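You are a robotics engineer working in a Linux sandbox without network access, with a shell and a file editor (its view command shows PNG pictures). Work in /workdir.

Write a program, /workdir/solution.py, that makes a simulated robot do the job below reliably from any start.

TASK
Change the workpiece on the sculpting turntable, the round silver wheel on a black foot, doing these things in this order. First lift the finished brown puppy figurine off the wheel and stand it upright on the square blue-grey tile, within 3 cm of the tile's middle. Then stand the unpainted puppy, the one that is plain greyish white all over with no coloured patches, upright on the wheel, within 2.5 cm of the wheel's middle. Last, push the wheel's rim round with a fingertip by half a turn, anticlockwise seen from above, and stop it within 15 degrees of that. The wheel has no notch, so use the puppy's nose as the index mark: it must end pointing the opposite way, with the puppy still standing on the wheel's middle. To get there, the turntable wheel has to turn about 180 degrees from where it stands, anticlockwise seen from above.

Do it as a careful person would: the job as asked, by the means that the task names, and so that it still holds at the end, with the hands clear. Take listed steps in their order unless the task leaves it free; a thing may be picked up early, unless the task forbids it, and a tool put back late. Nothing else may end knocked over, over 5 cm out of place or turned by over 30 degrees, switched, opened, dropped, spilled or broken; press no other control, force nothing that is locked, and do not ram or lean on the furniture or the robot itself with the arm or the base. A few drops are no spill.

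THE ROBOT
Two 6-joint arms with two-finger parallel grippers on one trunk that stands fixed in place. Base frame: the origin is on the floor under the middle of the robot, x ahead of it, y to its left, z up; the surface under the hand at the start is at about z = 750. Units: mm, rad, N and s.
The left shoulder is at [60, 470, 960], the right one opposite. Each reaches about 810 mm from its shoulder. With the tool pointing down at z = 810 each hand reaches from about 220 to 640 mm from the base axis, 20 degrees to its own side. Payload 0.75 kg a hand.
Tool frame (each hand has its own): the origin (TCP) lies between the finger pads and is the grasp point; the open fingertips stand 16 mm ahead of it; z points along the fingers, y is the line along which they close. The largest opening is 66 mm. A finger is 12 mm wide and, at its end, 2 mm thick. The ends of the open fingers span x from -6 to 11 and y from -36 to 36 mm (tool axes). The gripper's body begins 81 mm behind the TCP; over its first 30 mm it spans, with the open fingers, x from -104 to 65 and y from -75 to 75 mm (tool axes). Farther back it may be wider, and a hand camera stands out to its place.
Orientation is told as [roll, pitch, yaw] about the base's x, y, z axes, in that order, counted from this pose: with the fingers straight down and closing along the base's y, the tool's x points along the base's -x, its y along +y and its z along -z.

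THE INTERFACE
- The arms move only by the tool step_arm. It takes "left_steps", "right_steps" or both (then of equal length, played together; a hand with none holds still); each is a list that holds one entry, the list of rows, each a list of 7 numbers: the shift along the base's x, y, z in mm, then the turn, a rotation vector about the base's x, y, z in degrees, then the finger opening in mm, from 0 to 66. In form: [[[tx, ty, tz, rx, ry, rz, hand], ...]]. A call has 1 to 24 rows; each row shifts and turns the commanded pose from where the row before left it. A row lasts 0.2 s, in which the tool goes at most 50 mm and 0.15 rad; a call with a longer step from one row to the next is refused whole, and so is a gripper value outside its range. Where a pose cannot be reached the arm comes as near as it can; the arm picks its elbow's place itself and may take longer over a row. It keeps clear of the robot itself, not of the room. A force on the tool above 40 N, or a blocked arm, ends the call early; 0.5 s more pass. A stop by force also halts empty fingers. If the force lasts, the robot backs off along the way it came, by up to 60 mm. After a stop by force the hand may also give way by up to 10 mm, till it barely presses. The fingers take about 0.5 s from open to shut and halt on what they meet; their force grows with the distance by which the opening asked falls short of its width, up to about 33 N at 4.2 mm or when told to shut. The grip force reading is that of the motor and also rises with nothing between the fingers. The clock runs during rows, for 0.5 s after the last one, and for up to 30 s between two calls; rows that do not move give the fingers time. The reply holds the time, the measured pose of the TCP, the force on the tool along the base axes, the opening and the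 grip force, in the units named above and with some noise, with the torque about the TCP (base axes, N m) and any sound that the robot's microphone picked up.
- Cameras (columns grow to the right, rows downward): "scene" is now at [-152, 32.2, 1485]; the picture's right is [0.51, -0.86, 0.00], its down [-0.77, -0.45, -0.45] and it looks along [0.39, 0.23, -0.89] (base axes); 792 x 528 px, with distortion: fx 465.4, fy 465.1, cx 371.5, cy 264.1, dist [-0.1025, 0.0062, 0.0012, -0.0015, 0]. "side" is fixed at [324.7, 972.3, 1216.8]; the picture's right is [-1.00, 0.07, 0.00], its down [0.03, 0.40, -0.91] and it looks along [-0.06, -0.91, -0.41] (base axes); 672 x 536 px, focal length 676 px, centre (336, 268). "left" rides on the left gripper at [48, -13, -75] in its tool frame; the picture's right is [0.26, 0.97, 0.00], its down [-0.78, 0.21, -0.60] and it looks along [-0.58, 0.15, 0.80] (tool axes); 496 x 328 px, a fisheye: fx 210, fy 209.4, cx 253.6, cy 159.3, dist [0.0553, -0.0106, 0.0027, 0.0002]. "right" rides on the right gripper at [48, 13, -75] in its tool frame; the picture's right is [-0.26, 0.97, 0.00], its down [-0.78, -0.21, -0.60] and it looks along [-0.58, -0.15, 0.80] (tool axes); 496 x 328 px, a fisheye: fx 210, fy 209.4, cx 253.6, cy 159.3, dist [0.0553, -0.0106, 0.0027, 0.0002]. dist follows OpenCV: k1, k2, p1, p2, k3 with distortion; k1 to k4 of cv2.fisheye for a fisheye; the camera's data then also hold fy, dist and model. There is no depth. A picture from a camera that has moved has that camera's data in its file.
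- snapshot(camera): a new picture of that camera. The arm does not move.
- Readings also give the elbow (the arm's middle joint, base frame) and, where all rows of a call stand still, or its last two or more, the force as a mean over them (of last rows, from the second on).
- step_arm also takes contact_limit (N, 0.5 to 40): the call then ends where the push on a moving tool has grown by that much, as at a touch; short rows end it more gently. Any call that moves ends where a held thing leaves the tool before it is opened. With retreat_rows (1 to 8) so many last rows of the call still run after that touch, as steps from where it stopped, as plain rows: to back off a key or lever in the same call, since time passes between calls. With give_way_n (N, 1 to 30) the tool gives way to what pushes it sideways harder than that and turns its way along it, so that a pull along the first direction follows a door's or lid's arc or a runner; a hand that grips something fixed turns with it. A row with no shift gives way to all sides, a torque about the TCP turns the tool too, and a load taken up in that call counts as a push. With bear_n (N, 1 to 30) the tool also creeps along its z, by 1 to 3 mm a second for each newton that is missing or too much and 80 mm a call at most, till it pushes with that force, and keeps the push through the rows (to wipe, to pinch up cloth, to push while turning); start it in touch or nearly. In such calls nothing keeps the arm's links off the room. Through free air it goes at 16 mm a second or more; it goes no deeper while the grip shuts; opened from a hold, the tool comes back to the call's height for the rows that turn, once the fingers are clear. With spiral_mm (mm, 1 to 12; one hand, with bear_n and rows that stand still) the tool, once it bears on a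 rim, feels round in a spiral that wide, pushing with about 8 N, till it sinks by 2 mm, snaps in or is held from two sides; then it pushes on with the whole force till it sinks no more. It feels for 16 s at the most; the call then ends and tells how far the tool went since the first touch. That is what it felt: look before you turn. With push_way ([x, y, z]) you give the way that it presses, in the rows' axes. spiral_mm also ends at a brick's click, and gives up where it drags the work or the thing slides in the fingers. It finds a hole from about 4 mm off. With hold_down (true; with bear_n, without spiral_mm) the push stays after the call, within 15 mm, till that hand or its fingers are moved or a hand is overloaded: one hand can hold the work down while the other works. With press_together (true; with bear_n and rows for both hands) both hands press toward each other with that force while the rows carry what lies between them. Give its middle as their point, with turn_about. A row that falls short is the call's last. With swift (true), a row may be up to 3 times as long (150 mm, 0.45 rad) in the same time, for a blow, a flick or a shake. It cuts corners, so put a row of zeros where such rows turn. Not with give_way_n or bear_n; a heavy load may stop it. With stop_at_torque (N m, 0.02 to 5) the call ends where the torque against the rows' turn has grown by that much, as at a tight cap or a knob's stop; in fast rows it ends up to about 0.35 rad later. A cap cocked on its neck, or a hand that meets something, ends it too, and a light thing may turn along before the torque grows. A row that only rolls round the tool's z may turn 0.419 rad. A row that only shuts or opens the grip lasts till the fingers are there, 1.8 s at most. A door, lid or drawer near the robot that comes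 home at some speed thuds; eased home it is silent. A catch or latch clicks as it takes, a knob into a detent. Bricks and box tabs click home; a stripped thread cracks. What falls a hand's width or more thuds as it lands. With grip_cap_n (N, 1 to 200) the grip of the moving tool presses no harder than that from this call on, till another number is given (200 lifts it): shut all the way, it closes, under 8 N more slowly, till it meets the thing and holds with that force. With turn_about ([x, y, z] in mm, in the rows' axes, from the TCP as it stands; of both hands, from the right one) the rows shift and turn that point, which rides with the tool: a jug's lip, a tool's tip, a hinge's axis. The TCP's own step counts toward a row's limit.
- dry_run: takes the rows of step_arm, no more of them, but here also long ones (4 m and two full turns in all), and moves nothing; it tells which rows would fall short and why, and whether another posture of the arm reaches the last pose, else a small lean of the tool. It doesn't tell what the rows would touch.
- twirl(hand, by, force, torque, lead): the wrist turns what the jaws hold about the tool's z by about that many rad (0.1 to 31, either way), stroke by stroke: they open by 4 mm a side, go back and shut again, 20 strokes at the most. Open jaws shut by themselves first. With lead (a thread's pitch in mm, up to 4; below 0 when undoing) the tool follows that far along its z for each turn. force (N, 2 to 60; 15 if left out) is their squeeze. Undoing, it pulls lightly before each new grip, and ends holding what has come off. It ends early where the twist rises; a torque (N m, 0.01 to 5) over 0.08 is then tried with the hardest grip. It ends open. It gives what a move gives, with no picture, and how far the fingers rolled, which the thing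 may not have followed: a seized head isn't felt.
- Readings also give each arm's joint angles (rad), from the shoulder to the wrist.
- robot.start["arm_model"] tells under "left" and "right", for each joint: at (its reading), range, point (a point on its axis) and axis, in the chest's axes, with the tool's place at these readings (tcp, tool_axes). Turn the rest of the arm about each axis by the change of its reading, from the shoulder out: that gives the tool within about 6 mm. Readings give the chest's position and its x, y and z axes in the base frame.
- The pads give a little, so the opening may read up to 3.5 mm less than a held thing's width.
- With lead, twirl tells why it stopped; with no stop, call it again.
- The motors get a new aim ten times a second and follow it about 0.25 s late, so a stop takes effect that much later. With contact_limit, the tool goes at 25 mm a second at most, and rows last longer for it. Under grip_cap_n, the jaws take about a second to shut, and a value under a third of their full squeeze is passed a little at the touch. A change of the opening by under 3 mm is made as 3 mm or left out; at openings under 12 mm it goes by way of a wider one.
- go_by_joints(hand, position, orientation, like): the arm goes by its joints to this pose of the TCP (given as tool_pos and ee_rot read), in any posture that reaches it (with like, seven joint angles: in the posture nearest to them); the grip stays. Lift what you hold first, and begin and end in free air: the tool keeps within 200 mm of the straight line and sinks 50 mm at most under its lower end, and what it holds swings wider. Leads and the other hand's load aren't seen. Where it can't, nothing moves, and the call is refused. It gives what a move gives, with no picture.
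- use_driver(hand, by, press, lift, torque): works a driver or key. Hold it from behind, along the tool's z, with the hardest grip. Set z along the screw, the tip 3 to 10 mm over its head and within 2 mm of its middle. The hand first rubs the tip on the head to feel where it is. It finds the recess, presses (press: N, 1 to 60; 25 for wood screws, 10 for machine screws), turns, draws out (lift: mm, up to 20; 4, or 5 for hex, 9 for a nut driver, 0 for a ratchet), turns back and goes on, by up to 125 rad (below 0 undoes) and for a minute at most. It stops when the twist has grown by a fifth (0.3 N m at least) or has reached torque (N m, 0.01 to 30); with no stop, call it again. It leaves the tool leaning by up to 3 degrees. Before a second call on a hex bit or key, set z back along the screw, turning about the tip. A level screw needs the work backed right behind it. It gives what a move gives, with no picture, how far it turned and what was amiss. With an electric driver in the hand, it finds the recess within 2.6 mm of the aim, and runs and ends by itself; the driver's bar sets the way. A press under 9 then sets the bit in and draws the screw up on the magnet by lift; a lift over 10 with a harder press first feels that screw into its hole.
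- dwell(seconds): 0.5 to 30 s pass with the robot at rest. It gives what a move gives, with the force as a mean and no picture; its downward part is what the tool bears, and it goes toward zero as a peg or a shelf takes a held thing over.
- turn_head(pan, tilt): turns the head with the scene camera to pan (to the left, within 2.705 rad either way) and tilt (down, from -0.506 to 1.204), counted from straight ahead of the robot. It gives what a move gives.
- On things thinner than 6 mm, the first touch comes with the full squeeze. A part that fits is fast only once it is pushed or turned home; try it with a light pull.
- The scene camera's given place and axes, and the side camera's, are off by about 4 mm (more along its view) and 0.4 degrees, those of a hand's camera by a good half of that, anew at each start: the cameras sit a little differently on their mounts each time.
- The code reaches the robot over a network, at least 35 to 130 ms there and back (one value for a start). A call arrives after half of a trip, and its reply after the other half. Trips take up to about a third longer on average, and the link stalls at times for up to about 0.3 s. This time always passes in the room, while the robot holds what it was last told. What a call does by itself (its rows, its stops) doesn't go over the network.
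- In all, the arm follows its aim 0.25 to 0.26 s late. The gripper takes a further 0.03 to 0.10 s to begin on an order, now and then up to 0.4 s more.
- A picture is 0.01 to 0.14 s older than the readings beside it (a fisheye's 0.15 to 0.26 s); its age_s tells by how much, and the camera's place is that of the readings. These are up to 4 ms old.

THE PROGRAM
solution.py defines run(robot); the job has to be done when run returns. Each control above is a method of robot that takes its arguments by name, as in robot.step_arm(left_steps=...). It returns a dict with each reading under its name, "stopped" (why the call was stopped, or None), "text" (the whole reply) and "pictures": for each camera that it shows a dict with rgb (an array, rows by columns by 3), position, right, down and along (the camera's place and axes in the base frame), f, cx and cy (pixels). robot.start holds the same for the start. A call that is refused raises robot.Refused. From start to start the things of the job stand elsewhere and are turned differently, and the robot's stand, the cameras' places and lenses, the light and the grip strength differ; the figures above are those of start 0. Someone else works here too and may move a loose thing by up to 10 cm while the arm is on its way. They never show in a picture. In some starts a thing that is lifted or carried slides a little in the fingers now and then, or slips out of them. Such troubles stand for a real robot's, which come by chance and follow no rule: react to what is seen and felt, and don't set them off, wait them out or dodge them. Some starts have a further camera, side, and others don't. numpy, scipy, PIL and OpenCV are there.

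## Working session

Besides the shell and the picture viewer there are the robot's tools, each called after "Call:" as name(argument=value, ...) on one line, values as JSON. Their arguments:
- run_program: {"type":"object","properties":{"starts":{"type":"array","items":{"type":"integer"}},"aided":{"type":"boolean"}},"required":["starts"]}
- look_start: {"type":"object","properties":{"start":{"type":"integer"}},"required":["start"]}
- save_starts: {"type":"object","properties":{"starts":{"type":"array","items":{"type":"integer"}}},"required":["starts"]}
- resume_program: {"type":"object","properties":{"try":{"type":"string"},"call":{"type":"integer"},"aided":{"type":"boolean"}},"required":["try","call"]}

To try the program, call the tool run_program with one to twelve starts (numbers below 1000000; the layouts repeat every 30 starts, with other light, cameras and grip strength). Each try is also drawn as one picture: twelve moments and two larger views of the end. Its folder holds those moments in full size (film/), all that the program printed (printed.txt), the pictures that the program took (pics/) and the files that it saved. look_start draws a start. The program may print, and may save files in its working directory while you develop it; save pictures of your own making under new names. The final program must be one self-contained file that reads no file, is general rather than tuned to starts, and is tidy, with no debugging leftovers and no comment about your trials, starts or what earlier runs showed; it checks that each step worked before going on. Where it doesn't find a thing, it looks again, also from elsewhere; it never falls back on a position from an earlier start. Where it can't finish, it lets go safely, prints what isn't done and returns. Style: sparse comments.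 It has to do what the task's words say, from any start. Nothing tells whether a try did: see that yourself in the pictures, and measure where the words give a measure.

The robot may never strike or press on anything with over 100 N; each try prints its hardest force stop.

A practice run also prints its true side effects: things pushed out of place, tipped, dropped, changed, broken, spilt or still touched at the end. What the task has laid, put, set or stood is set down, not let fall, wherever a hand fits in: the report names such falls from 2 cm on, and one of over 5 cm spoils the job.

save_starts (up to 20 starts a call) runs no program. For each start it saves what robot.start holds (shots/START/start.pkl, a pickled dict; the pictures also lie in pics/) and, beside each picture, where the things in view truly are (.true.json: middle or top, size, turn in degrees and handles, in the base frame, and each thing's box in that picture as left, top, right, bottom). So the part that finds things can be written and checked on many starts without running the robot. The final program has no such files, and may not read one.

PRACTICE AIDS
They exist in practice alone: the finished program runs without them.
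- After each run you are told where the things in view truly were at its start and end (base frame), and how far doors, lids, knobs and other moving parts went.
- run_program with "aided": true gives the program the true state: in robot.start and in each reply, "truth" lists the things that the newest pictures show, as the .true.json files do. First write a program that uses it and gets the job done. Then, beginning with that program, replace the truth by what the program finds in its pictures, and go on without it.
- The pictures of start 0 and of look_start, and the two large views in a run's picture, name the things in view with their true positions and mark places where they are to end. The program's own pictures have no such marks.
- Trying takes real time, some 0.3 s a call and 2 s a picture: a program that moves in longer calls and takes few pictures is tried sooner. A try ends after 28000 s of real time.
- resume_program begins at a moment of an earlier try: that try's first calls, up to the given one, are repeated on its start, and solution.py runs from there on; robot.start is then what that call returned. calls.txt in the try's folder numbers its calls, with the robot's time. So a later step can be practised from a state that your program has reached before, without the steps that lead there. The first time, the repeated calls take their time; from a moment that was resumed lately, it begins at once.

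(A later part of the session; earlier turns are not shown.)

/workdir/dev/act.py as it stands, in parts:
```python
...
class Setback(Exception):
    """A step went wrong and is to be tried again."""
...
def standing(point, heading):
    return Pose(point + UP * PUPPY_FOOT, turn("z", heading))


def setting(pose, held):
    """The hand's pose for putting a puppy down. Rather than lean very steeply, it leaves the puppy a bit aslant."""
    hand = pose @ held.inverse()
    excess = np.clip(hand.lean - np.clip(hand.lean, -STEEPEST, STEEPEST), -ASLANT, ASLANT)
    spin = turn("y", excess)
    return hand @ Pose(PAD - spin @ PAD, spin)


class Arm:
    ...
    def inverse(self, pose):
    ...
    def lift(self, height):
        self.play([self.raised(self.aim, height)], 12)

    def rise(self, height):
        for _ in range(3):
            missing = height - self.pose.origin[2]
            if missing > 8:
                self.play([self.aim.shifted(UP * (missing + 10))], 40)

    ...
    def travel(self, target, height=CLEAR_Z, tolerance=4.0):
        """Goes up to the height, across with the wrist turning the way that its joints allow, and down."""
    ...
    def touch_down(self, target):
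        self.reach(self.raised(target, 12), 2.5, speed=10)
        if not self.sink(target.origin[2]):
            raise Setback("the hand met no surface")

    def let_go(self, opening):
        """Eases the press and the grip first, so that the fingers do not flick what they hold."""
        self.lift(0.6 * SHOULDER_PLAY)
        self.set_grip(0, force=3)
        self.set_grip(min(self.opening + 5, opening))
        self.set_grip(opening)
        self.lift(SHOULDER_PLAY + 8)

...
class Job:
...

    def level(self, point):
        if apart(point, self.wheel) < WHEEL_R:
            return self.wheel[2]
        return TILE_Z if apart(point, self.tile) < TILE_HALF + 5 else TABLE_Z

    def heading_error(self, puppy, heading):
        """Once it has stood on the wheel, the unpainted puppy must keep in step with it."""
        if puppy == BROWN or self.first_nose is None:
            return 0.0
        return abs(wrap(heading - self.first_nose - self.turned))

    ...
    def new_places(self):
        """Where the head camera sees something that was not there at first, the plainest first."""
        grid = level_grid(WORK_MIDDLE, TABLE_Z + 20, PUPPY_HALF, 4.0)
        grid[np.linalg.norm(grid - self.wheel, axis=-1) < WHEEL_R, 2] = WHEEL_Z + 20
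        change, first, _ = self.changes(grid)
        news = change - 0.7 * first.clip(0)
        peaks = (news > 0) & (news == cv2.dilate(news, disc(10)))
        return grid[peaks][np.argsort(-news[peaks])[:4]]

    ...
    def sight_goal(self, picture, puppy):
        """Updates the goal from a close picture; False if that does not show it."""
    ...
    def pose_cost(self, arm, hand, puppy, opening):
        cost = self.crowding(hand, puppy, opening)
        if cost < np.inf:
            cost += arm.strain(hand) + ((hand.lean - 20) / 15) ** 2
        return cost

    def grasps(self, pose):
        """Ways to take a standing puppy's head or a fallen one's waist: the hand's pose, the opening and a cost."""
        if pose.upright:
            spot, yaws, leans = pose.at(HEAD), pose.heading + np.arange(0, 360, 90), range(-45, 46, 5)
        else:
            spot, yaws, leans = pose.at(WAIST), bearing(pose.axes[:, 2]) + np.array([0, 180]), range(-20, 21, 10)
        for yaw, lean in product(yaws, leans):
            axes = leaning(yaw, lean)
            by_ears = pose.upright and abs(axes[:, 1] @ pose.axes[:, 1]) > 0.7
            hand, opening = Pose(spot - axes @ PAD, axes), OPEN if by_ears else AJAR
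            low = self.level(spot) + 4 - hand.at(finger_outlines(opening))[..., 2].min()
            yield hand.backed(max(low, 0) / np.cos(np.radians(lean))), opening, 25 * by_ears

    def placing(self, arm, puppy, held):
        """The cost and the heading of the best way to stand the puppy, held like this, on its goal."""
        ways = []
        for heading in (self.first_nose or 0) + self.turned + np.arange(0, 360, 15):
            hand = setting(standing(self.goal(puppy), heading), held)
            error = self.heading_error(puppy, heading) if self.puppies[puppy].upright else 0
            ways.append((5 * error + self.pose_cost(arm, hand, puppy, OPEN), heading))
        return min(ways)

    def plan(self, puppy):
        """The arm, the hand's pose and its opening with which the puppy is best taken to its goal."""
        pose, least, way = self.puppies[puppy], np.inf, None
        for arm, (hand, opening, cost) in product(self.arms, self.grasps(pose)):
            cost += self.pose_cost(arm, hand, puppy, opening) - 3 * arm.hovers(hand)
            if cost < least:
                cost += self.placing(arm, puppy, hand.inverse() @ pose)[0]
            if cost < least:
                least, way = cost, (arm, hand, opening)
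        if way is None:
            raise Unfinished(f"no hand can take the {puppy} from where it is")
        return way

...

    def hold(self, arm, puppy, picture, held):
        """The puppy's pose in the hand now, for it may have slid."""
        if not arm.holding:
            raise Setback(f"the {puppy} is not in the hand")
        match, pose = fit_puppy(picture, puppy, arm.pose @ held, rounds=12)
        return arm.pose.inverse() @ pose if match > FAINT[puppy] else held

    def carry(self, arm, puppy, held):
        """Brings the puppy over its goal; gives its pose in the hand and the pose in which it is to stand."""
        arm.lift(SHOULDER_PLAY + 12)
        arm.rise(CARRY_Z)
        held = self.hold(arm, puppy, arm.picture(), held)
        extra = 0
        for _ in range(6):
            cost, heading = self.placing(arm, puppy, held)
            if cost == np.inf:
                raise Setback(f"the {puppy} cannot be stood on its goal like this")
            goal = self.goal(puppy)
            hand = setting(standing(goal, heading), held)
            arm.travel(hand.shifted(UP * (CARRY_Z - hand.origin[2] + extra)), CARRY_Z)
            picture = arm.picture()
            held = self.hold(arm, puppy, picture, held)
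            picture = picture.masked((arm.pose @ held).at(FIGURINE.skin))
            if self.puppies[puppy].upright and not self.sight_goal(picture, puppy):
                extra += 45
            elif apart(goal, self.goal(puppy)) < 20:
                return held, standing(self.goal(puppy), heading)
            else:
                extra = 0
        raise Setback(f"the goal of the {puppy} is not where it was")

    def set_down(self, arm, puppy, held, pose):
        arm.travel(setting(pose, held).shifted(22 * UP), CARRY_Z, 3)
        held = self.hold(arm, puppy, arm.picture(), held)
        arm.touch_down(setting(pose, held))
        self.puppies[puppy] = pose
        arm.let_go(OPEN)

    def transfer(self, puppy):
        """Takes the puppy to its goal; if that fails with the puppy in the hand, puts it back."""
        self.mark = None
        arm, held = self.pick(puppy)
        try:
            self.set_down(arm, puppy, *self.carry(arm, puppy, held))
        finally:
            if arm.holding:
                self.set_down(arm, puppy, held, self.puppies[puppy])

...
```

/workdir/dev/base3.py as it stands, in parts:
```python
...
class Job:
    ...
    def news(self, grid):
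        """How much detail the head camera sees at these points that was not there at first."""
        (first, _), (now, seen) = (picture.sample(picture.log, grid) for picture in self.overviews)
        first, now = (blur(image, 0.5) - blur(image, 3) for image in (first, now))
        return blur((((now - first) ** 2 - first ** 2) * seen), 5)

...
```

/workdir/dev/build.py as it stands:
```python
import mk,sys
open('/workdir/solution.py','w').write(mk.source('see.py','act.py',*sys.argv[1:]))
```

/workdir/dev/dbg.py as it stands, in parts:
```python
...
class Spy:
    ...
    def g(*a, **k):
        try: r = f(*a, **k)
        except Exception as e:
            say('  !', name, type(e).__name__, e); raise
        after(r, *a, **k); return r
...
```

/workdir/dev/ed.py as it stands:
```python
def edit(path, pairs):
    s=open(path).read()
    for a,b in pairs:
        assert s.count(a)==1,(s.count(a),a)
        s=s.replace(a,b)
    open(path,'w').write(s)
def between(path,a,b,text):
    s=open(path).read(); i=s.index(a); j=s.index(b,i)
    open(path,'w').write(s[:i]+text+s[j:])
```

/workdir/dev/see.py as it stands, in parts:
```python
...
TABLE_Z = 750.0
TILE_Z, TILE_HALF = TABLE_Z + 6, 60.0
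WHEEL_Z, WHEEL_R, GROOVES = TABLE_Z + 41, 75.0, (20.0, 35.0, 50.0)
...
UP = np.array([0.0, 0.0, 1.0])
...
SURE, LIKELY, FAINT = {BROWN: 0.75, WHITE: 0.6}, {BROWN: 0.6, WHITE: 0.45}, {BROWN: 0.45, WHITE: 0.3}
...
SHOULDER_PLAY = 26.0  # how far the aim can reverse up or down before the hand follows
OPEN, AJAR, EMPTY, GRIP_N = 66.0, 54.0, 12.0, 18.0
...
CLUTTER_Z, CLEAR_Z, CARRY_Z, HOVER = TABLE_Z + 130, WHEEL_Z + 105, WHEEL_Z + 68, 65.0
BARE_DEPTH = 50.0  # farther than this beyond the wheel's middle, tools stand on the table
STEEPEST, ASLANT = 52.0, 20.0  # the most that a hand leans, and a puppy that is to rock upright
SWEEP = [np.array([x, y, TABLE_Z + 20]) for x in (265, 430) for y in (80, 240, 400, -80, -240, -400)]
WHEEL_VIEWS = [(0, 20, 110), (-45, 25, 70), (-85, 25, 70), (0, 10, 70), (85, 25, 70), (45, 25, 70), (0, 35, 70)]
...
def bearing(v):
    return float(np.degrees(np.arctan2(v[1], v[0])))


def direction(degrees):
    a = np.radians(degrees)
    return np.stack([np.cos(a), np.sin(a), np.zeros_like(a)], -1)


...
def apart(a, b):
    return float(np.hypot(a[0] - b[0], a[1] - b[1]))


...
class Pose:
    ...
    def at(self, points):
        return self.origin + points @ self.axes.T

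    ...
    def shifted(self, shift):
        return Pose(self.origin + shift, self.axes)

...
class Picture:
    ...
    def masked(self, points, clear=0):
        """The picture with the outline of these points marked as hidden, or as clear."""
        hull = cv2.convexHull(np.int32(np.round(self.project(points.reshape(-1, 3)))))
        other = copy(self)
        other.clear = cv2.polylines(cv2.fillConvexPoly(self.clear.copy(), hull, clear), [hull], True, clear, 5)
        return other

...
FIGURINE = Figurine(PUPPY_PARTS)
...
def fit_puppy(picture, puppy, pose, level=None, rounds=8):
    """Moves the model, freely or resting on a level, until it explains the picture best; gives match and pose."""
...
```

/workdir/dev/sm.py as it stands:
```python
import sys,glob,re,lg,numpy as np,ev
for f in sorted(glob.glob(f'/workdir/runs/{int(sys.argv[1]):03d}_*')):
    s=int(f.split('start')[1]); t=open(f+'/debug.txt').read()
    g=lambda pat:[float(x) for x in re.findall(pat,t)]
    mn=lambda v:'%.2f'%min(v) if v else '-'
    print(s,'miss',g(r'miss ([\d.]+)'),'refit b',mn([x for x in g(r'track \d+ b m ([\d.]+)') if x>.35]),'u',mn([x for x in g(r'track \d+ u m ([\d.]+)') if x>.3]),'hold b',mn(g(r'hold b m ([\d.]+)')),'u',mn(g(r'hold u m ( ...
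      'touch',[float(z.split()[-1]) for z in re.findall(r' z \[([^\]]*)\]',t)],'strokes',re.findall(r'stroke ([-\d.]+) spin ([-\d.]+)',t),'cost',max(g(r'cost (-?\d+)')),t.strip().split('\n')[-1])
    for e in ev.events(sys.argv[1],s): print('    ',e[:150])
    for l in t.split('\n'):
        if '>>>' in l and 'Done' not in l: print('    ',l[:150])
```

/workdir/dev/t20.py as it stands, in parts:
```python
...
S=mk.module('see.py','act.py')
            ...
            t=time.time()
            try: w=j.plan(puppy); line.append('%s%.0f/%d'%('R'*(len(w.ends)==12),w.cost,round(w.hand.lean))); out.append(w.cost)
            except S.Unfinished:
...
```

```bash
cd /workdir/dev; python - <<'E'
from ed import *
edit('see.py',[
('STEEPEST, ASLANT = 52.0, 20.0  # the most that a hand leans, and a puppy that is to rock upright\n',
 'LEANS, ASLANT = (-52.0, 66.0), 20.0  # how far a hand should lean at most, and a puppy that is to rock upright\n')])
between('act.py','    def placing(self, arm','    def plan(','''    def placing(self, arm, puppy, held):
        """The cost and the pose of the best way to stand the puppy, held like this, on its goal."""
        ways = []
        for heading in (self.first_nose or 0) + self.turned + np.arange(0, 360, 15):
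            pose, cost = standing(self.goal(puppy), heading), 5 * self.heading_error(puppy, heading)
            if not self.puppies[puppy].upright:
                # Well off the middle, its rocking neither spins the wheel nor brings the hand near the rim.
                pose, cost = pose.shifted(-35 * direction(bearing(setting(pose, held).axes[:, 2]))), 0
            ways.append((cost + self.pose_cost(arm, setting(pose, held), puppy, OPEN), pose))
        return min(ways, key=lambda way: way[0])

''')
between('act.py','    def hold(self','    def transfer','''    def hold(self, arm, puppy, picture, held):
        """The puppy's pose in the hand now, for it may have slid. One held by the waist is too hidden to tell."""
        if not arm.holding:
            raise Setback(f"the {puppy} is not in the hand")
        match, pose = fit_puppy(picture, puppy, arm.pose @ held, rounds=12)
        return arm.pose.inverse() @ pose if match > FAINT[puppy] and self.puppies[puppy].upright else held

    def carry(self, arm, puppy, held):
        """Brings the puppy over its goal; gives its pose in the hand and the pose in which it is to stand."""
        arm.lift(SHOULDER_PLAY + 12)
        arm.rise(CARRY_Z)
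        held = self.hold(arm, puppy, arm.picture(), held)
        extra = 0
        for _ in range(6):
            goal = self.goal(puppy)
            cost, pose = self.placing(arm, puppy, held)
            if cost == np.inf:
                raise Setback(f"the {puppy} cannot be stood on its goal like this")
            if not self.puppies[puppy].upright:
                return held, pose
            hand = setting(pose, held)
            arm.travel(hand.shifted(UP * (CARRY_Z - hand.origin[2] + extra)), CARRY_Z)
            picture = arm.picture()
            held = self.hold(arm, puppy, picture, held)
            if not self.sight_goal(picture.masked((arm.pose @ held).at(FIGURINE.skin)), puppy):
                extra += 45
            elif apart(goal, self.goal(puppy)) < 20:
                return held, pose.shifted(self.goal(puppy) - goal)
            else:
                extra = 0
        raise Setback(f"the goal of the {puppy} is not where it was")

    def set_down(self, arm, puppy, held, pose):
        arm.travel(setting(pose, held).shifted(22 * UP), CARRY_Z, 3)
        held = self.hold(arm, puppy, arm.picture(), held)
        arm.touch_down(setting(pose, held))
        self.puppies[puppy] = pose
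        arm.let_go(OPEN)

''')
edit('act.py',[
('np.clip(hand.lean, -STEEPEST, STEEPEST)','np.clip(hand.lean, *LEANS)'),
('np.argsort(-news[peaks])[:4]','np.argsort(-news[peaks])[:6]'),
('''    def level(self, point):
        if apart(point, self.wheel) < WHEEL_R:
            return self.wheel[2]
        return TILE_Z if apart(point, self.tile) < TILE_HALF + 5 else TABLE_Z
''','''    def level(self, point, margin=5):
        if apart(point, self.wheel) < WHEEL_R:
            return self.wheel[2]
        return TILE_Z if apart(point, self.tile) < TILE_HALF + margin else TABLE_Z
'''),
('low = self.level(spot) + 4 -','low = self.level(spot, margin=45) + 4 -'),
])
E
python t20.py | tail -8; python build.py dbg.py
```

```text
70.0 66.0Traceback (most recent call last):
  File "/workdir/dev/t20.py", line 23, in <module>
    w=j.plan(puppy); line.append('%s %.0f |'%(w.arm.side[0],w.cost))
                                              ^^^^^
AttributeError: 'tuple' object has no attribute 'arm'
```

```bash
cd /workdir/dev; python - <<'E'
from ed import *
edit('t20.py',[("line.append('%s %.0f |'%(w.arm.side[0],w.cost))","line.append('%s %.0f |'%(w[0].side[0],w[1].lean))"),
("line.append('%s%.0f/%d'%('R'*(len(w.ends)==12),w.cost,round(w.hand.lean))); out.append(w.cost)","c,q=j.placing(w[0],puppy,w[1].inverse()@j.puppies[puppy]); line.append('%.0f:%d/%d'%(c,round(w[1].lean),S.setting(q,w[1].inverse()@j.puppies[puppy]).lean)); out.append(c)")])
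edit('sm.py',[(",'cost',max(g(r'cost (-?\\d+)'))","")])
E
python t20.py | tail -12; python build.py dbg.py
```

```text
9 l 30 | 38:20/-52 39:20/-51 39:20/-52 40:20/-52 r 5 | Xpick(334,-117,w108,h-87) 38:20/-51 Xpick(323,-61,w97,h95) 38:20/-52 0.1s
10 l -0 | 105:-10/66 75:-10/66 95:0/70 95:0/70 r 20 | 44:20/-51 77:20/-51 95:0/70 80:-10/66 0.0s
11 l -0 | 84:20/-51 91:20/-52 44:20/-52 84:20/-52 r 15 | Xpick(399,-43,w98,h-161) 95:0/70 44:20/-51 44:20/-52 0.1s
12 l 10 | 95:0/70 91:20/-51 45:20/-52 80:-10/66 r 5 | 77:20/-52 91:20/-51 123:10/-59 45:20/-52 0.1s
13 r 15 | Xpick(238,19,w177,h71) 87:-10/66 95:0/70 49:20/-52 r 5 | 108:-10/65 95:0/70 43:20/-52 43:20/-51 0.1s
14 l -0 | 95:0/70 91:20/-51 47:20/-52 95:0/70 r 15 | 77:20/-52 91:20/-51 91:20/-52 91:20/-51 0.0s
15 l 10 | 44:20/-51 95:0/70 92:-10/65 91:20/-52 r 15 | Xpick(407,-35,w93,h42) 47:20/-51 134:10/79 95:0/70 0.0s
16 l 10 | 95:0/70 92:-10/66 91:20/-52 91:20/-52 r 10 | 77:20/-52 91:20/-51 123:10/-59 47:20/-52 0.1s
17 l 10 | Xpick(426,76,w94,h143) 38:20/-52 95:0/70 83:0/70 r 10 | 83:0/70 91:20/-52 Xpick(377,-109,w109,h-156) Xplace(384,15,w21,h149) 0.0s
18 l 10 | 39:20/-51 110:0/70 39:20/-51 33:20/-52 r -20 | 39:20/-51 71:10/-59 39:20/-51 39:20/-52 0.1s
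19 l 20 | 80:-10/65 97:0/70 91:20/-52 109:-20/66 r 5 | 112:0/70 123:10/-60 95:0/70 91:20/-51 0.1s
[ 91.  95. 133.] 0.08125
```

Call:
run_program(starts=[30,31,32,33,34,35,36,37,38,39,40,42], aided=true)

```text
start 30: the program ran to its end; ended at 326 s after 191 calls; force stops 0; side effects: none; picture: runs/017_start30/film.png
truly, at the start (base frame, mm): brown puppy figurine middle [368.0, 50.0, 817.0], turned 90.0 degrees; grey work tile middle [293.0, 374.0, 753.0], turned 52.0 degrees; unpainted puppy figurine middle [276.0, -108.0, 776.0], turned -67.0 degrees; sculpting turntable top [370.0, 50.0, 791.0], turned 90.0 degrees; turntable wheel middle [370.0, 50.0, 786.0], turned to 0.0 degrees (shut 0.0, open 360.0); steel tool cup middle [470.0, 405.0, 795.0], turned 90.0 degrees; sculpting turntable middle [370.0, 50.0, 765.0], turned 90.0 degrees; crumpled tissue middle [582.0, 376.0, 760.0]; clay pebble pot middle [569.0, -84.0, 775.0], turned 130.0 degrees; clay berry pot middle [563.0, -28.0, 775.0], turned 170.0 degrees; clay flower pot middle [575.0, -140.0, 775.0], turned 90.0 degrees; checked drying tray middle [560.0, -40.0, 754.0], turned 90.0 degrees; white clay disc middle [598.0, 433.0, 754.0]; peach clay ball middle [562.0, 510.0, 765.0]; black saucepan middle [705.0, 179.0, 817.0], turned -36.0 degrees; white tile middle [638.0, 222.0, 755.0], turned 93.0 degrees
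truly, at the end (base frame, mm): brown puppy figurine middle [298.0, 372.0, 782.0], turned -161.0 degrees; grey work tile middle [293.0, 374.0, 753.0], turned 52.0 degrees; unpainted puppy figurine middle [372.0, 49.0, 817.0], turned 62.0 degrees; sculpting turntable top [370.0, 50.0, 791.0], turned -90.0 degrees; turntable wheel middle [370.0, 50.0, 786.0], turned to 180.4 degrees (shut 0.0, open 360.0); steel tool cup middle [470.0, 405.0, 795.0], turned 90.0 degrees; peach clay ball middle [562.0, 510.0, 765.0]; patterned mug middle [470.0, 663.0, 797.0], turned 150.0 degrees; small wire coil middle [564.0, 508.0, 755.0], turned 90.0 degrees; crumpled tissue middle [582.0, 376.0, 760.0]; white clay disc middle [598.0, 433.0, 754.0]; short pink modelling tool middle [644.0, 512.0, 754.0], turned 96.0 degrees; yellow paint dish middle [645.0, -310.0, 756.0], turned 90.0 degrees; long-nose pliers handle middle [624.0, 593.0, 755.0], turned to -0.0 degrees (shut 0.0, open 14.0); white tile middle [638.0, 222.0, 755.0], turned 93.0 degrees; clay flower pot middle [575.0, -140.0, 775.0], turned 90.0 degrees
truly, parts that move: turntable wheel turns from 0 (shut) to 360 (open) degrees: 0 at the start, 0 to 180.4 on the way, 180.4 at the end; long-nose pliers handle turns from 0 (shut) to 14 (open) degrees: -0 at the start, -0 to -0 on the way, -0 at the end
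[90] Looking again: the unpainted puppy is not where it was
[191] Done.

start 31: the program ran to its end; ended at 290 s after 187 calls; force stops 0; side effects: none; picture: runs/017_start31/film.png
truly, at the start (base frame, mm): brown puppy figurine middle [418.0, -50.0, 817.0], turned 90.0 degrees; grey work tile middle [381.0, 121.0, 753.0], turned -93.0 degrees; unpainted puppy figurine middle [298.0, -178.0, 776.0], turned 160.0 degrees; sculpting turntable top [420.0, -50.0, 791.0], turned 90.0 degrees; turntable wheel middle [420.0, -50.0, 786.0], turned to 0.0 degrees (shut 0.0, open 360.0); sculpting turntable middle [420.0, -50.0, 765.0], turned 90.0 degrees; steel tool cup middle [520.0, 305.0, 795.0], turned 90.0 degrees; clay pebble pot middle [619.0, -184.0, 775.0], turned 130.0 degrees; clay flower pot middle [625.0, -240.0, 775.0], turned 90.0 degrees; clay berry pot middle [613.0, -128.0, 775.0], turned 170.0 degrees; checked drying tray middle [610.0, -140.0, 754.0], turned 90.0 degrees; crumpled tissue middle [632.0, 276.0, 760.0]; white tile middle [688.0, 122.0, 755.0], turned 93.0 degrees; black saucepan middle [755.0, 79.0, 817.0], turned -36.0 degrees; pink paint dish middle [695.0, -335.0, 756.0], turned 90.0 degrees
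truly, at the end (base frame, mm): brown puppy figurine middle [379.0, 120.0, 782.0], turned 180.0 degrees; grey work tile middle [381.0, 121.0, 753.0], turned -93.0 degrees; unpainted puppy figurine middle [423.0, -47.0, 817.0], turned 51.0 degrees; sculpting turntable top [420.0, -50.0, 791.0], turned -85.0 degrees; turntable wheel middle [420.0, -50.0, 786.0], turned to 185.0 degrees (shut 0.0, open 360.0); steel tool cup middle [520.0, 305.0, 795.0], turned 90.0 degrees; patterned mug middle [520.0, 563.0, 797.0], turned 150.0 degrees; peach clay ball middle [612.0, 410.0, 765.0]; small wire coil middle [614.0, 408.0, 755.0], turned 90.0 degrees; yellow clay punch middle [623.0, 478.0, 763.0], turned 90.0 degrees; red clay punch middle [628.0, 466.0, 763.0], turned 90.0 degrees; small clear box middle [625.0, 472.0, 759.0], turned 125.0 degrees; clay flower pot middle [625.0, -240.0, 775.0], turned 90.0 degrees; white clay disc middle [648.0, 333.0, 754.0]; crumpled tissue middle [632.0, 276.0, 760.0]; long-nose pliers handle middle [674.0, 493.0, 755.0], turned to -0.0 degrees (shut 0.0, open 14.0)
truly, parts that move: turntable wheel turns from 0 (shut) to 360 (open) degrees: 0 at the start, -0.5 to 185 on the way, 185 at the end; long-nose pliers handle turns from 0 (shut) to 14 (open) degrees: -0 at the start, -0 to -0 on the way, -0 at the end
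[187] Done.

start 32: the program ran to its end; ended at 305 s after 196 calls; force stops 0; side effects: none; picture: runs/017_start32/film.png
truly, at the start (base frame, mm): brown puppy figurine middle [368.0, -50.0, 817.0], turned 90.0 degrees; grey work tile middle [272.0, 140.0, 753.0], turned 39.0 degrees; unpainted puppy figurine middle [435.0, -236.0, 776.0], turned -170.0 degrees; sculpting turntable top [370.0, -50.0, 791.0], turned 90.0 degrees; turntable wheel middle [370.0, -50.0, 786.0], turned to 0.0 degrees (shut 0.0, open 360.0); sculpting turntable middle [370.0, -50.0, 765.0], turned 90.0 degrees; steel tool cup middle [470.0, 305.0, 795.0], turned 90.0 degrees; clay pebble pot middle [569.0, -184.0, 775.0], turned 130.0 degrees; clay flower pot middle [575.0, -240.0, 775.0], turned 90.0 degrees; clay berry pot middle [563.0, -128.0, 775.0], turned 170.0 degrees; checked drying tray middle [560.0, -140.0, 754.0], turned 90.0 degrees; crumpled tissue middle [582.0, 276.0, 760.0]; black saucepan middle [705.0, 79.0, 817.0], turned -36.0 degrees; white tile middle [638.0, 122.0, 755.0], turned 93.0 degrees; pink paint dish middle [645.0, -335.0, 756.0], turned 90.0 degrees; white clay disc middle [598.0, 333.0, 754.0]
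truly, at the end (base frame, mm): brown puppy figurine middle [281.0, 137.0, 782.0], turned 60.0 degrees; grey work tile middle [272.0, 140.0, 753.0], turned 39.0 degrees; unpainted puppy figurine middle [371.0, -50.0, 817.0], turned 48.0 degrees; sculpting turntable top [370.0, -50.0, 791.0], turned -88.0 degrees; turntable wheel middle [370.0, -50.0, 786.0], turned to 181.6 degrees (shut 0.0, open 360.0); steel tool cup middle [470.0, 305.0, 795.0], turned 90.0 degrees; patterned mug middle [470.0, 563.0, 797.0], turned 150.0 degrees; peach clay ball middle [562.0, 410.0, 765.0]; small wire coil middle [564.0, 408.0, 755.0], turned 90.0 degrees; yellow clay punch middle [573.0, 478.0, 763.0], turned 90.0 degrees; red clay punch middle [578.0, 466.0, 763.0], turned 90.0 degrees; small clear box middle [575.0, 472.0, 759.0], turned 125.0 degrees; white clay disc middle [598.0, 333.0, 754.0]; crumpled tissue middle [582.0, 276.0, 760.0]; long-nose pliers handle middle [624.0, 493.0, 755.0], turned to -0.0 degrees (shut 0.0, open 14.0); clay flower pot middle [575.0, -240.0, 775.0], turned 90.0 degrees
truly, parts that move: turntable wheel turns from 0 (shut) to 360 (open) degrees: 0 at the start, -1.3 to 181.6 on the way, 181.6 at the end; long-nose pliers handle turns from 0 (shut) to 14 (open) degrees: -0 at the start, -0 to -0 on the way, -0 at the end
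[196] Done.

start 33: the program ran to its end; ended at 300 s after 193 calls; force stops 0; side effects: none; picture: runs/017_start33/film.png
truly, at the start (base frame, mm): brown puppy figurine middle [418.0, 50.0, 817.0], turned 90.0 degrees; grey work tile middle [408.0, 230.0, 753.0], turned -163.0 degrees; unpainted puppy figurine middle [383.0, -182.0, 776.0], turned -124.0 degrees; sculpting turntable top [420.0, 50.0, 791.0], turned 90.0 degrees; turntable wheel middle [420.0, 50.0, 786.0], turned to 0.0 degrees (shut 0.0, open 360.0); sculpting turntable middle [420.0, 50.0, 765.0], turned 90.0 degrees; steel tool cup middle [520.0, 405.0, 795.0], turned 90.0 degrees; clay pebble pot middle [619.0, -84.0, 775.0], turned 130.0 degrees; clay berry pot middle [613.0, -28.0, 775.0], turned 170.0 degrees; clay flower pot middle [625.0, -140.0, 775.0], turned 90.0 degrees; crumpled tissue middle [632.0, 376.0, 760.0]; checked drying tray middle [610.0, -40.0, 754.0], turned 90.0 degrees; white tile middle [688.0, 222.0, 755.0], turned 93.0 degrees; black saucepan middle [755.0, 179.0, 817.0], turned -36.0 degrees; white clay disc middle [648.0, 433.0, 754.0]; peach clay ball middle [612.0, 511.0, 765.0]
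truly, at the end (base frame, mm): brown puppy figurine middle [406.0, 227.0, 782.0], turned -163.0 degrees; grey work tile middle [408.0, 230.0, 753.0], turned -163.0 degrees; unpainted puppy figurine middle [420.0, 48.0, 817.0], turned 59.0 degrees; sculpting turntable top [420.0, 50.0, 791.0], turned -93.0 degrees; turntable wheel middle [420.0, 50.0, 786.0], turned to 176.8 degrees (shut 0.0, open 360.0); steel tool cup middle [520.0, 405.0, 795.0], turned 90.0 degrees; patterned mug middle [520.0, 664.0, 797.0], turned 150.0 degrees; peach clay ball middle [612.0, 511.0, 765.0]; small wire coil middle [614.0, 508.0, 755.0], turned 90.0 degrees; crumpled tissue middle [632.0, 376.0, 760.0]; white clay disc middle [648.0, 433.0, 754.0]; short pink modelling tool middle [694.0, 512.0, 754.0], turned 96.0 degrees; sculpting turntable middle [420.0, 50.0, 765.0], turned 90.0 degrees; long-nose pliers handle middle [674.0, 594.0, 755.0], turned to -0.0 degrees (shut 0.0, open 14.0)
truly, parts that move: turntable wheel turns from 0 (shut) to 360 (open) degrees: 0 at the start, -2.4 to 176.8 on the way, 176.8 at the end; long-nose pliers handle turns from 0 (shut) to 14 (open) degrees: -0 at the start, -0 to -0 on the way, -0 at the end
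[193] Done.

start 34: the program ran to its end; ended at 707 s after 380 calls; force stops 0; side effects: none; picture: runs/017_start34/film.png
truly, at the start (base frame, mm): brown puppy figurine middle [368.0, 0.0, 817.0], turned 90.0 degrees; grey work tile middle [343.0, 162.0, 753.0], turned 159.0 degrees; unpainted puppy figurine middle [295.0, -214.0, 776.0], turned -110.0 degrees; sculpting turntable top [370.0, 0.0, 791.0], turned 90.0 degrees; turntable wheel middle [370.0, 0.0, 786.0], turned to 0.0 degrees (shut 0.0, open 360.0); sculpting turntable middle [370.0, 0.0, 765.0], turned 90.0 degrees; clay pebble pot middle [569.0, -134.0, 775.0], turned 130.0 degrees; clay flower pot middle [575.0, -190.0, 775.0], turned 90.0 degrees; clay berry pot middle [563.0, -78.0, 775.0], turned 170.0 degrees; checked drying tray middle [560.0, -90.0, 754.0], turned 90.0 degrees; pink paint dish middle [645.0, -285.0, 756.0], turned 90.0 degrees; yellow paint dish middle [645.0, -360.0, 756.0], turned 90.0 degrees; steel tool cup middle [470.0, 355.0, 795.0], turned 90.0 degrees; pink cloud mould middle [738.0, -72.0, 762.0], turned 90.0 degrees; dried clay plaque middle [750.0, -260.0, 754.0], turned 94.0 degrees
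truly, at the end (base frame, mm): brown puppy figurine middle [368.0, 0.0, 817.0], turned 90.0 degrees; grey work tile middle [343.0, 162.0, 753.0], turned 159.0 degrees; unpainted puppy figurine middle [295.0, -214.0, 776.0], turned -110.0 degrees; sculpting turntable top [370.0, 0.0, 791.0], turned 90.0 degrees; turntable wheel middle [370.0, 0.0, 786.0], turned to 0.0 degrees (shut 0.0, open 360.0); steel tool cup middle [470.0, 355.0, 795.0], turned 90.0 degrees; patterned mug middle [470.0, 614.0, 797.0], turned 150.0 degrees; peach clay ball middle [562.0, 461.0, 765.0]; small wire coil middle [564.0, 458.0, 755.0], turned 90.0 degrees; yellow clay punch middle [572.0, 528.0, 763.0], turned 90.0 degrees; small clear box middle [575.0, 522.0, 759.0], turned 125.0 degrees; crumpled tissue middle [582.0, 326.0, 760.0]; white clay disc middle [598.0, 383.0, 754.0]; short pink modelling tool middle [644.0, 462.0, 754.0], turned 96.0 degrees; long-nose pliers handle middle [624.0, 544.0, 755.0], turned to -0.0 degrees (shut 0.0, open 14.0); yellow paint dish middle [645.0, -360.0, 756.0], turned 90.0 degrees
truly, parts that move: turntable wheel turns from 0 (shut) to 360 (open) degrees: 0 at the start, 0 to 0 on the way, 0 at the end; long-nose pliers handle turns from 0 (shut) to 14 (open) degrees: -0 at the start, -0 to -0 on the way, -0 at the end; spray button slides from 0 (shut) to 4 (open) mm: -0 at the start, -0 to -0 on the way, -0 at the end; round-nose pliers handle turns from 0 (shut) to 17 (open) degrees: -0 at the start, -0 to -0 on the way, -0 at the end
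[281] Looking again: the views of the wheel do not agree
[304] Looking again: the views of the wheel do not agree
[328] Looking again: the views of the wheel do not agree
[352] Looking again: the views of the wheel do not agree
[378] Looking again: the views of the wheel do not agree
[380] Stopped, as too many setbacks. Not done: stand the brown puppy on the tile; stand the unpainted puppy on the wheel; push the wheel round by half a turn.

start 35: the program ran to its end; ended at 297 s after 180 calls; force stops 0; side effects: none; picture: runs/017_start35/film.png
truly, at the start (base frame, mm): brown puppy figurine middle [368.0, -50.0, 817.0], turned 90.0 degrees; grey work tile middle [305.0, 129.0, 753.0], turned -158.0 degrees; unpainted puppy figurine middle [275.0, -274.0, 776.0], turned 16.0 degrees; sculpting turntable top [370.0, -50.0, 791.0], turned 90.0 degrees; turntable wheel middle [370.0, -50.0, 786.0], turned to 0.0 degrees (shut 0.0, open 360.0); sculpting turntable middle [370.0, -50.0, 765.0], turned 90.0 degrees; steel tool cup middle [470.0, 305.0, 795.0], turned 90.0 degrees; clay pebble pot middle [569.0, -184.0, 775.0], turned 130.0 degrees; clay berry pot middle [563.0, -128.0, 775.0], turned 170.0 degrees; clay flower pot middle [575.0, -240.0, 775.0], turned 90.0 degrees; checked drying tray middle [560.0, -140.0, 754.0], turned 90.0 degrees; crumpled tissue middle [582.0, 276.0, 760.0]; black saucepan middle [705.0, 79.0, 817.0], turned -36.0 degrees; white tile middle [638.0, 122.0, 755.0], turned 93.0 degrees; pink paint dish middle [645.0, -335.0, 756.0], turned 90.0 degrees; white clay disc middle [598.0, 333.0, 754.0]
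truly, at the end (base frame, mm): brown puppy figurine middle [302.0, 128.0, 782.0], turned -178.0 degrees; grey work tile middle [305.0, 129.0, 753.0], turned -158.0 degrees; unpainted puppy figurine middle [370.0, -49.0, 817.0], turned -117.0 degrees; sculpting turntable top [370.0, -50.0, 791.0], turned -89.0 degrees; turntable wheel middle [370.0, -50.0, 786.0], turned to 181.4 degrees (shut 0.0, open 360.0); steel tool cup middle [470.0, 305.0, 795.0], turned 90.0 degrees; patterned mug middle [470.0, 564.0, 797.0], turned 150.0 degrees; peach clay ball middle [562.0, 411.0, 765.0]; small wire coil middle [564.0, 408.0, 755.0], turned 90.0 degrees; yellow clay punch middle [572.0, 478.0, 763.0], turned 90.0 degrees; red clay punch middle [577.0, 466.0, 763.0], turned 90.0 degrees; small clear box middle [575.0, 472.0, 759.0], turned 125.0 degrees; white clay disc middle [598.0, 333.0, 754.0]; crumpled tissue middle [582.0, 276.0, 760.0]; clay flower pot middle [575.0, -240.0, 775.0], turned 90.0 degrees; long-nose pliers handle middle [624.0, 494.0, 755.0], turned to -0.0 degrees (shut 0.0, open 14.0)
truly, parts that move: turntable wheel turns from 0 (shut) to 360 (open) degrees: 0 at the start, -1.2 to 181.4 on the way, 181.4 at the end; long-nose pliers handle turns from 0 (shut) to 14 (open) degrees: -0 at the start, -0 to -0 on the way, -0 at the end
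[180] Done.

start 36: the program ran to its end; ended at 320 s after 194 calls; force stops 0; side effects: none; picture: runs/017_start36/film.png
truly, at the start (base frame, mm): brown puppy figurine middle [368.0, 0.0, 817.0], turned 90.0 degrees; grey work tile middle [272.0, 238.0, 753.0], turned 165.0 degrees; unpainted puppy figurine middle [280.0, -217.0, 776.0], turned 142.0 degrees; sculpting turntable top [370.0, 0.0, 791.0], turned 90.0 degrees; turntable wheel middle [370.0, 0.0, 786.0], turned to 0.0 degrees (shut 0.0, open 360.0); sculpting turntable middle [370.0, 0.0, 765.0], turned 90.0 degrees; steel tool cup middle [470.0, 355.0, 795.0], turned 90.0 degrees; clay berry pot middle [563.0, -78.0, 775.0], turned 170.0 degrees; black saucepan middle [705.0, 129.0, 817.0], turned -36.0 degrees; clay pebble pot middle [569.0, -134.0, 775.0], turned 130.0 degrees; crumpled tissue middle [582.0, 326.0, 760.0]; checked drying tray middle [560.0, -90.0, 754.0], turned 90.0 degrees; white tile middle [638.0, 172.0, 755.0], turned 93.0 degrees; clay flower pot middle [575.0, -190.0, 775.0], turned 90.0 degrees
truly, at the end (base frame, mm): brown puppy figurine middle [274.0, 236.0, 782.0], turned 105.0 degrees; grey work tile middle [272.0, 238.0, 753.0], turned 165.0 degrees; unpainted puppy figurine middle [370.0, 3.0, 817.0], turned -120.0 degrees; sculpting turntable top [370.0, 0.0, 791.0], turned -89.0 degrees; turntable wheel middle [370.0, 0.0, 786.0], turned to 180.9 degrees (shut 0.0, open 360.0); steel tool cup middle [470.0, 355.0, 795.0], turned 90.0 degrees; patterned mug middle [470.0, 613.0, 797.0], turned 150.0 degrees; peach clay ball middle [562.0, 460.0, 765.0]; small wire coil middle [564.0, 458.0, 755.0], turned 90.0 degrees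; yellow clay punch middle [573.0, 528.0, 763.0], turned 90.0 degrees; red clay punch middle [578.0, 516.0, 763.0], turned 90.0 degrees; small clear box middle [575.0, 522.0, 759.0], turned 125.0 degrees; crumpled tissue middle [582.0, 326.0, 760.0]; white clay disc middle [598.0, 383.0, 754.0]; short pink modelling tool middle [644.0, 462.0, 754.0], turned 96.0 degrees; long-nose pliers handle middle [624.0, 543.0, 755.0], turned to -0.0 degrees (shut 0.0, open 14.0)
truly, parts that move: turntable wheel turns from 0 (shut) to 360 (open) degrees: 0 at the start, -1.4 to 180.9 on the way, 180.9 at the end; long-nose pliers handle turns from 0 (shut) to 14 (open) degrees: -0 at the start, -0 to -0 on the way, -0 at the end
[194] Done.

start 37: the program ran to its end; ended at 309 s after 196 calls; force stops 0; side effects: none; picture: runs/017_start37/film.png
truly, at the start (base frame, mm): brown puppy figurine middle [368.0, 50.0, 817.0], turned 90.0 degrees; grey work tile middle [300.0, 272.0, 753.0], turned -30.0 degrees; unpainted puppy figurine middle [289.0, -174.0, 776.0], turned 136.0 degrees; sculpting turntable top [370.0, 50.0, 791.0], turned 90.0 degrees; turntable wheel middle [370.0, 50.0, 786.0], turned to 0.0 degrees (shut 0.0, open 360.0); sculpting turntable middle [370.0, 50.0, 765.0], turned 90.0 degrees; clay pebble pot middle [569.0, -84.0, 775.0], turned 130.0 degrees; clay berry pot middle [563.0, -28.0, 775.0], turned 170.0 degrees; clay flower pot middle [575.0, -140.0, 775.0], turned 90.0 degrees; checked drying tray middle [560.0, -40.0, 754.0], turned 90.0 degrees; steel tool cup middle [470.0, 405.0, 795.0], turned 90.0 degrees; pink paint dish middle [645.0, -235.0, 756.0], turned 90.0 degrees
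truly, at the end (base frame, mm): brown puppy figurine middle [304.0, 271.0, 782.0], turned -176.0 degrees; grey work tile middle [300.0, 272.0, 753.0], turned -30.0 degrees; unpainted puppy figurine middle [370.0, 51.0, 817.0], turned -122.0 degrees; sculpting turntable top [370.0, 50.0, 791.0], turned -92.0 degrees; turntable wheel middle [370.0, 50.0, 786.0], turned to 178.1 degrees (shut 0.0, open 360.0); steel tool cup middle [470.0, 405.0, 795.0], turned 90.0 degrees; peach clay ball middle [562.0, 510.0, 765.0]; patterned mug middle [470.0, 663.0, 797.0], turned 150.0 degrees; small wire coil middle [564.0, 508.0, 755.0], turned 90.0 degrees; crumpled tissue middle [582.0, 376.0, 760.0]; white clay disc middle [598.0, 433.0, 754.0]; red clay punch middle [578.0, 566.0, 763.0], turned 90.0 degrees; short pink modelling tool middle [644.0, 512.0, 754.0], turned 96.0 degrees; yellow paint dish middle [645.0, -310.0, 756.0], turned 90.0 degrees; long-nose pliers handle middle [624.0, 593.0, 755.0], turned to -0.0 degrees (shut 0.0, open 14.0); clay flower pot middle [575.0, -140.0, 775.0], turned 90.0 degrees
truly, parts that move: turntable wheel turns from 0 (shut) to 360 (open) degrees: 0 at the start, -2.3 to 178.1 on the way, 178.1 at the end; long-nose pliers handle turns from 0 (shut) to 14 (open) degrees: -0 at the start, -0 to -0 on the way, -0 at the end
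[196] Done.

start 38: the program ran to its end; ended at 288 s after 182 calls; force stops 0; side effects: none; picture: runs/017_start38/film.png
truly, at the start (base frame, mm): brown puppy figurine middle [368.0, -50.0, 817.0], turned 90.0 degrees; grey work tile middle [309.0, 126.0, 753.0], turned -91.0 degrees; unpainted puppy figurine middle [337.0, -280.0, 776.0], turned -72.0 degrees; sculpting turntable top [370.0, -50.0, 791.0], turned 90.0 degrees; turntable wheel middle [370.0, -50.0, 786.0], turned to 0.0 degrees (shut 0.0, open 360.0); sculpting turntable middle [370.0, -50.0, 765.0], turned 90.0 degrees; clay flower pot middle [575.0, -240.0, 775.0], turned 90.0 degrees; clay pebble pot middle [569.0, -184.0, 775.0], turned 130.0 degrees; steel tool cup middle [470.0, 305.0, 795.0], turned 90.0 degrees; clay berry pot middle [563.0, -128.0, 775.0], turned 170.0 degrees; checked drying tray middle [560.0, -140.0, 754.0], turned 90.0 degrees; pink paint dish middle [645.0, -335.0, 756.0], turned 90.0 degrees; yellow paint dish middle [645.0, -410.0, 756.0], turned 90.0 degrees; black saucepan middle [705.0, 79.0, 817.0], turned -36.0 degrees; white tile middle [638.0, 122.0, 755.0], turned 93.0 degrees; crumpled tissue middle [582.0, 276.0, 760.0]
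truly, at the end (base frame, mm): brown puppy figurine middle [305.0, 125.0, 782.0], turned -179.0 degrees; grey work tile middle [309.0, 126.0, 753.0], turned -91.0 degrees; unpainted puppy figurine middle [371.0, -50.0, 817.0], turned 47.0 degrees; sculpting turntable top [370.0, -50.0, 791.0], turned -87.0 degrees; turntable wheel middle [370.0, -50.0, 786.0], turned to 183.1 degrees (shut 0.0, open 360.0); steel tool cup middle [470.0, 305.0, 795.0], turned 90.0 degrees; patterned mug middle [470.0, 563.0, 797.0], turned 150.0 degrees; peach clay ball middle [562.0, 410.0, 765.0]; small wire coil middle [564.0, 408.0, 755.0], turned 90.0 degrees; yellow clay punch middle [573.0, 478.0, 763.0], turned 90.0 degrees; red clay punch middle [578.0, 466.0, 763.0], turned 90.0 degrees; clay flower pot middle [575.0, -240.0, 775.0], turned 90.0 degrees; white clay disc middle [598.0, 333.0, 754.0]; crumpled tissue middle [582.0, 276.0, 760.0]; yellow paint dish middle [645.0, -410.0, 756.0], turned 90.0 degrees; long-nose pliers handle middle [624.0, 493.0, 755.0], turned to -0.0 degrees (shut 0.0, open 14.0)
truly, parts that move: turntable wheel turns from 0 (shut) to 360 (open) degrees: 0 at the start, -0.1 to 183.1 on the way, 183.1 at the end; long-nose pliers handle turns from 0 (shut) to 14 (open) degrees: -0 at the start, -0 to -0 on the way, -0 at the end
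[182] Done.

start 39: the program ran to its end; ended at 300 s after 187 calls; force stops 0; side effects: none; picture: runs/017_start39/film.png
truly, at the start (base frame, mm): brown puppy figurine middle [418.0, -50.0, 817.0], turned 90.0 degrees; grey work tile middle [360.0, 157.0, 753.0], turned 13.0 degrees; unpainted puppy figurine middle [311.0, -107.0, 776.0], turned -118.0 degrees; sculpting turntable top [420.0, -50.0, 791.0], turned 90.0 degrees; turntable wheel middle [420.0, -50.0, 786.0], turned to 0.0 degrees (shut 0.0, open 360.0); sculpting turntable middle [420.0, -50.0, 765.0], turned 90.0 degrees; clay pebble pot middle [619.0, -184.0, 775.0], turned 130.0 degrees; clay flower pot middle [625.0, -240.0, 775.0], turned 90.0 degrees; clay berry pot middle [613.0, -128.0, 775.0], turned 170.0 degrees; checked drying tray middle [610.0, -140.0, 754.0], turned 90.0 degrees; steel tool cup middle [520.0, 305.0, 795.0], turned 90.0 degrees; pink paint dish middle [695.0, -335.0, 756.0], turned 90.0 degrees; crumpled tissue middle [632.0, 276.0, 760.0]; yellow paint dish middle [695.0, -410.0, 756.0], turned 90.0 degrees; white tile middle [688.0, 122.0, 755.0], turned 93.0 degrees; black saucepan middle [755.0, 79.0, 817.0], turned -36.0 degrees
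truly, at the end (base frame, mm): brown puppy figurine middle [356.0, 155.0, 782.0], turned -166.0 degrees; grey work tile middle [360.0, 157.0, 753.0], turned 13.0 degrees; unpainted puppy figurine middle [422.0, -51.0, 817.0], turned 44.0 degrees; sculpting turntable top [420.0, -50.0, 791.0], turned -91.0 degrees; turntable wheel middle [420.0, -50.0, 786.0], turned to 179.0 degrees (shut 0.0, open 360.0); steel tool cup middle [520.0, 305.0, 795.0], turned 90.0 degrees; patterned mug middle [520.0, 563.0, 797.0], turned 150.0 degrees; peach clay ball middle [612.0, 410.0, 765.0]; small wire coil middle [614.0, 408.0, 755.0], turned 90.0 degrees; small clear box middle [625.0, 472.0, 759.0], turned 125.0 degrees; white clay disc middle [648.0, 333.0, 754.0]; crumpled tissue middle [632.0, 276.0, 760.0]; clay flower pot middle [625.0, -240.0, 775.0], turned 90.0 degrees; long-nose pliers handle middle [674.0, 493.0, 755.0], turned to -0.0 degrees (shut 0.0, open 14.0); clear clay press plate middle [518.0, 725.0, 767.0], turned 98.0 degrees; long-nose pliers middle [658.0, 530.0, 755.0], turned 2.0 degrees
truly, parts that move: turntable wheel turns from 0 (shut) to 360 (open) degrees: 0 at the start, -1.1 to 179 on the way, 179 at the end; long-nose pliers handle turns from 0 (shut) to 14 (open) degrees: -0 at the start, -0 to -0 on the way, -0 at the end
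[187] Done.

start 40: the program ran to its end; ended at 296 s after 190 calls; force stops 0; side effects: none; picture: runs/017_start40/film.png
truly, at the start (base frame, mm): brown puppy figurine middle [368.0, 50.0, 817.0], turned 90.0 degrees; grey work tile middle [324.0, 372.0, 753.0], turned 174.0 degrees; unpainted puppy figurine middle [301.0, -136.0, 776.0], turned -82.0 degrees; sculpting turntable top [370.0, 50.0, 791.0], turned 90.0 degrees; turntable wheel middle [370.0, 50.0, 786.0], turned to 0.0 degrees (shut 0.0, open 360.0); steel tool cup middle [470.0, 405.0, 795.0], turned 90.0 degrees; sculpting turntable middle [370.0, 50.0, 765.0], turned 90.0 degrees; crumpled tissue middle [582.0, 376.0, 760.0]; black saucepan middle [705.0, 179.0, 817.0], turned -36.0 degrees; white tile middle [638.0, 222.0, 755.0], turned 93.0 degrees; white clay disc middle [598.0, 433.0, 754.0]; clay berry pot middle [563.0, -28.0, 775.0], turned 170.0 degrees; peach clay ball middle [562.0, 510.0, 765.0]; small wire coil middle [564.0, 508.0, 755.0], turned 90.0 degrees; orange plastic scraper middle [691.0, 368.0, 759.0], turned -167.0 degrees; checked drying tray middle [560.0, -40.0, 754.0], turned 90.0 degrees
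truly, at the end (base frame, mm): brown puppy figurine middle [326.0, 372.0, 782.0], turned 180.0 degrees; grey work tile middle [324.0, 372.0, 753.0], turned 174.0 degrees; unpainted puppy figurine middle [369.0, 47.0, 817.0], turned 58.0 degrees; sculpting turntable top [370.0, 49.0, 791.0], turned -91.0 degrees; turntable wheel middle [370.0, 49.0, 786.0], turned to 178.8 degrees (shut 0.0, open 360.0); steel tool cup middle [470.0, 405.0, 795.0], turned 90.0 degrees; peach clay ball middle [562.0, 510.0, 765.0]; crumpled tissue middle [582.0, 376.0, 760.0]; small wire coil middle [564.0, 508.0, 755.0], turned 90.0 degrees; patterned mug middle [470.0, 663.0, 797.0], turned 150.0 degrees; white clay disc middle [598.0, 433.0, 754.0]; short pink modelling tool middle [644.0, 512.0, 754.0], turned 96.0 degrees; yellow paint dish middle [645.0, -310.0, 756.0], turned 90.0 degrees; long-nose pliers handle middle [624.0, 593.0, 755.0], turned to -0.0 degrees (shut 0.0, open 14.0); white tile middle [638.0, 222.0, 755.0], turned 93.0 degrees; long-nose pliers middle [608.0, 630.0, 755.0], turned 2.0 degrees
truly, parts that move: turntable wheel turns from 0 (shut) to 360 (open) degrees: 0 at the start, -1.5 to 178.8 on the way, 178.8 at the end; long-nose pliers handle turns from 0 (shut) to 14 (open) degrees: -0 at the start, -0 to -0 on the way, -0 at the end
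[190] Done.

start 42: the program ran to its end; ended at 306 s after 194 calls; force stops 0; side effects: none; picture: runs/017_start42/film.png
truly, at the start (base frame, mm): brown puppy figurine middle [368.0, 0.0, 817.0], turned 90.0 degrees; grey work tile middle [307.0, 301.0, 753.0], turned -109.0 degrees; unpainted puppy figurine middle [359.0, -256.0, 776.0], turned -124.0 degrees; sculpting turntable top [370.0, 0.0, 791.0], turned 90.0 degrees; turntable wheel middle [370.0, 0.0, 786.0], turned to 0.0 degrees (shut 0.0, open 360.0); sculpting turntable middle [370.0, 0.0, 765.0], turned 90.0 degrees; steel tool cup middle [470.0, 355.0, 795.0], turned 90.0 degrees; clay berry pot middle [563.0, -78.0, 775.0], turned 170.0 degrees; black saucepan middle [705.0, 129.0, 817.0], turned -36.0 degrees; white tile middle [638.0, 172.0, 755.0], turned 93.0 degrees; crumpled tissue middle [582.0, 326.0, 760.0]; checked drying tray middle [560.0, -90.0, 754.0], turned 90.0 degrees; clay pebble pot middle [569.0, -134.0, 775.0], turned 130.0 degrees; clay flower pot middle [575.0, -190.0, 775.0], turned 90.0 degrees; white clay disc middle [598.0, 383.0, 754.0]
truly, at the end (base frame, mm): brown puppy figurine middle [313.0, 301.0, 782.0], turned -164.0 degrees; grey work tile middle [307.0, 301.0, 753.0], turned -109.0 degrees; unpainted puppy figurine middle [368.0, 3.0, 817.0], turned 63.0 degrees; sculpting turntable top [370.0, 0.0, 791.0], turned -96.0 degrees; turntable wheel middle [370.0, 0.0, 786.0], turned to 174.0 degrees (shut 0.0, open 360.0); steel tool cup middle [470.0, 355.0, 795.0], turned 90.0 degrees; patterned mug middle [470.0, 613.0, 797.0], turned 150.0 degrees; peach clay ball middle [562.0, 460.0, 765.0]; small wire coil middle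 [564.0, 458.0, 755.0], turned 90.0 degrees; yellow clay punch middle [573.0, 528.0, 763.0], turned 90.0 degrees; red clay punch middle [578.0, 516.0, 763.0], turned 90.0 degrees; small clear box middle [575.0, 522.0, 759.0], turned 125.0 degrees; crumpled tissue middle [582.0, 326.0, 760.0]; white clay disc middle [598.0, 383.0, 754.0]; short pink modelling tool middle [644.0, 462.0, 754.0], turned 96.0 degrees; long-nose pliers handle middle [624.0, 543.0, 755.0], turned to -0.0 degrees (shut 0.0, open 14.0)
truly, parts that move: turntable wheel turns from 0 (shut) to 360 (open) degrees: 0 at the start, -8.4 to 174 on the way, 174 at the end; long-nose pliers handle turns from 0 (shut) to 14 (open) degrees: -0 at the start, -0 to -0 on the way, -0 at the end
[88] Looking again: the unpainted puppy is not where it was
[194] Done.
```

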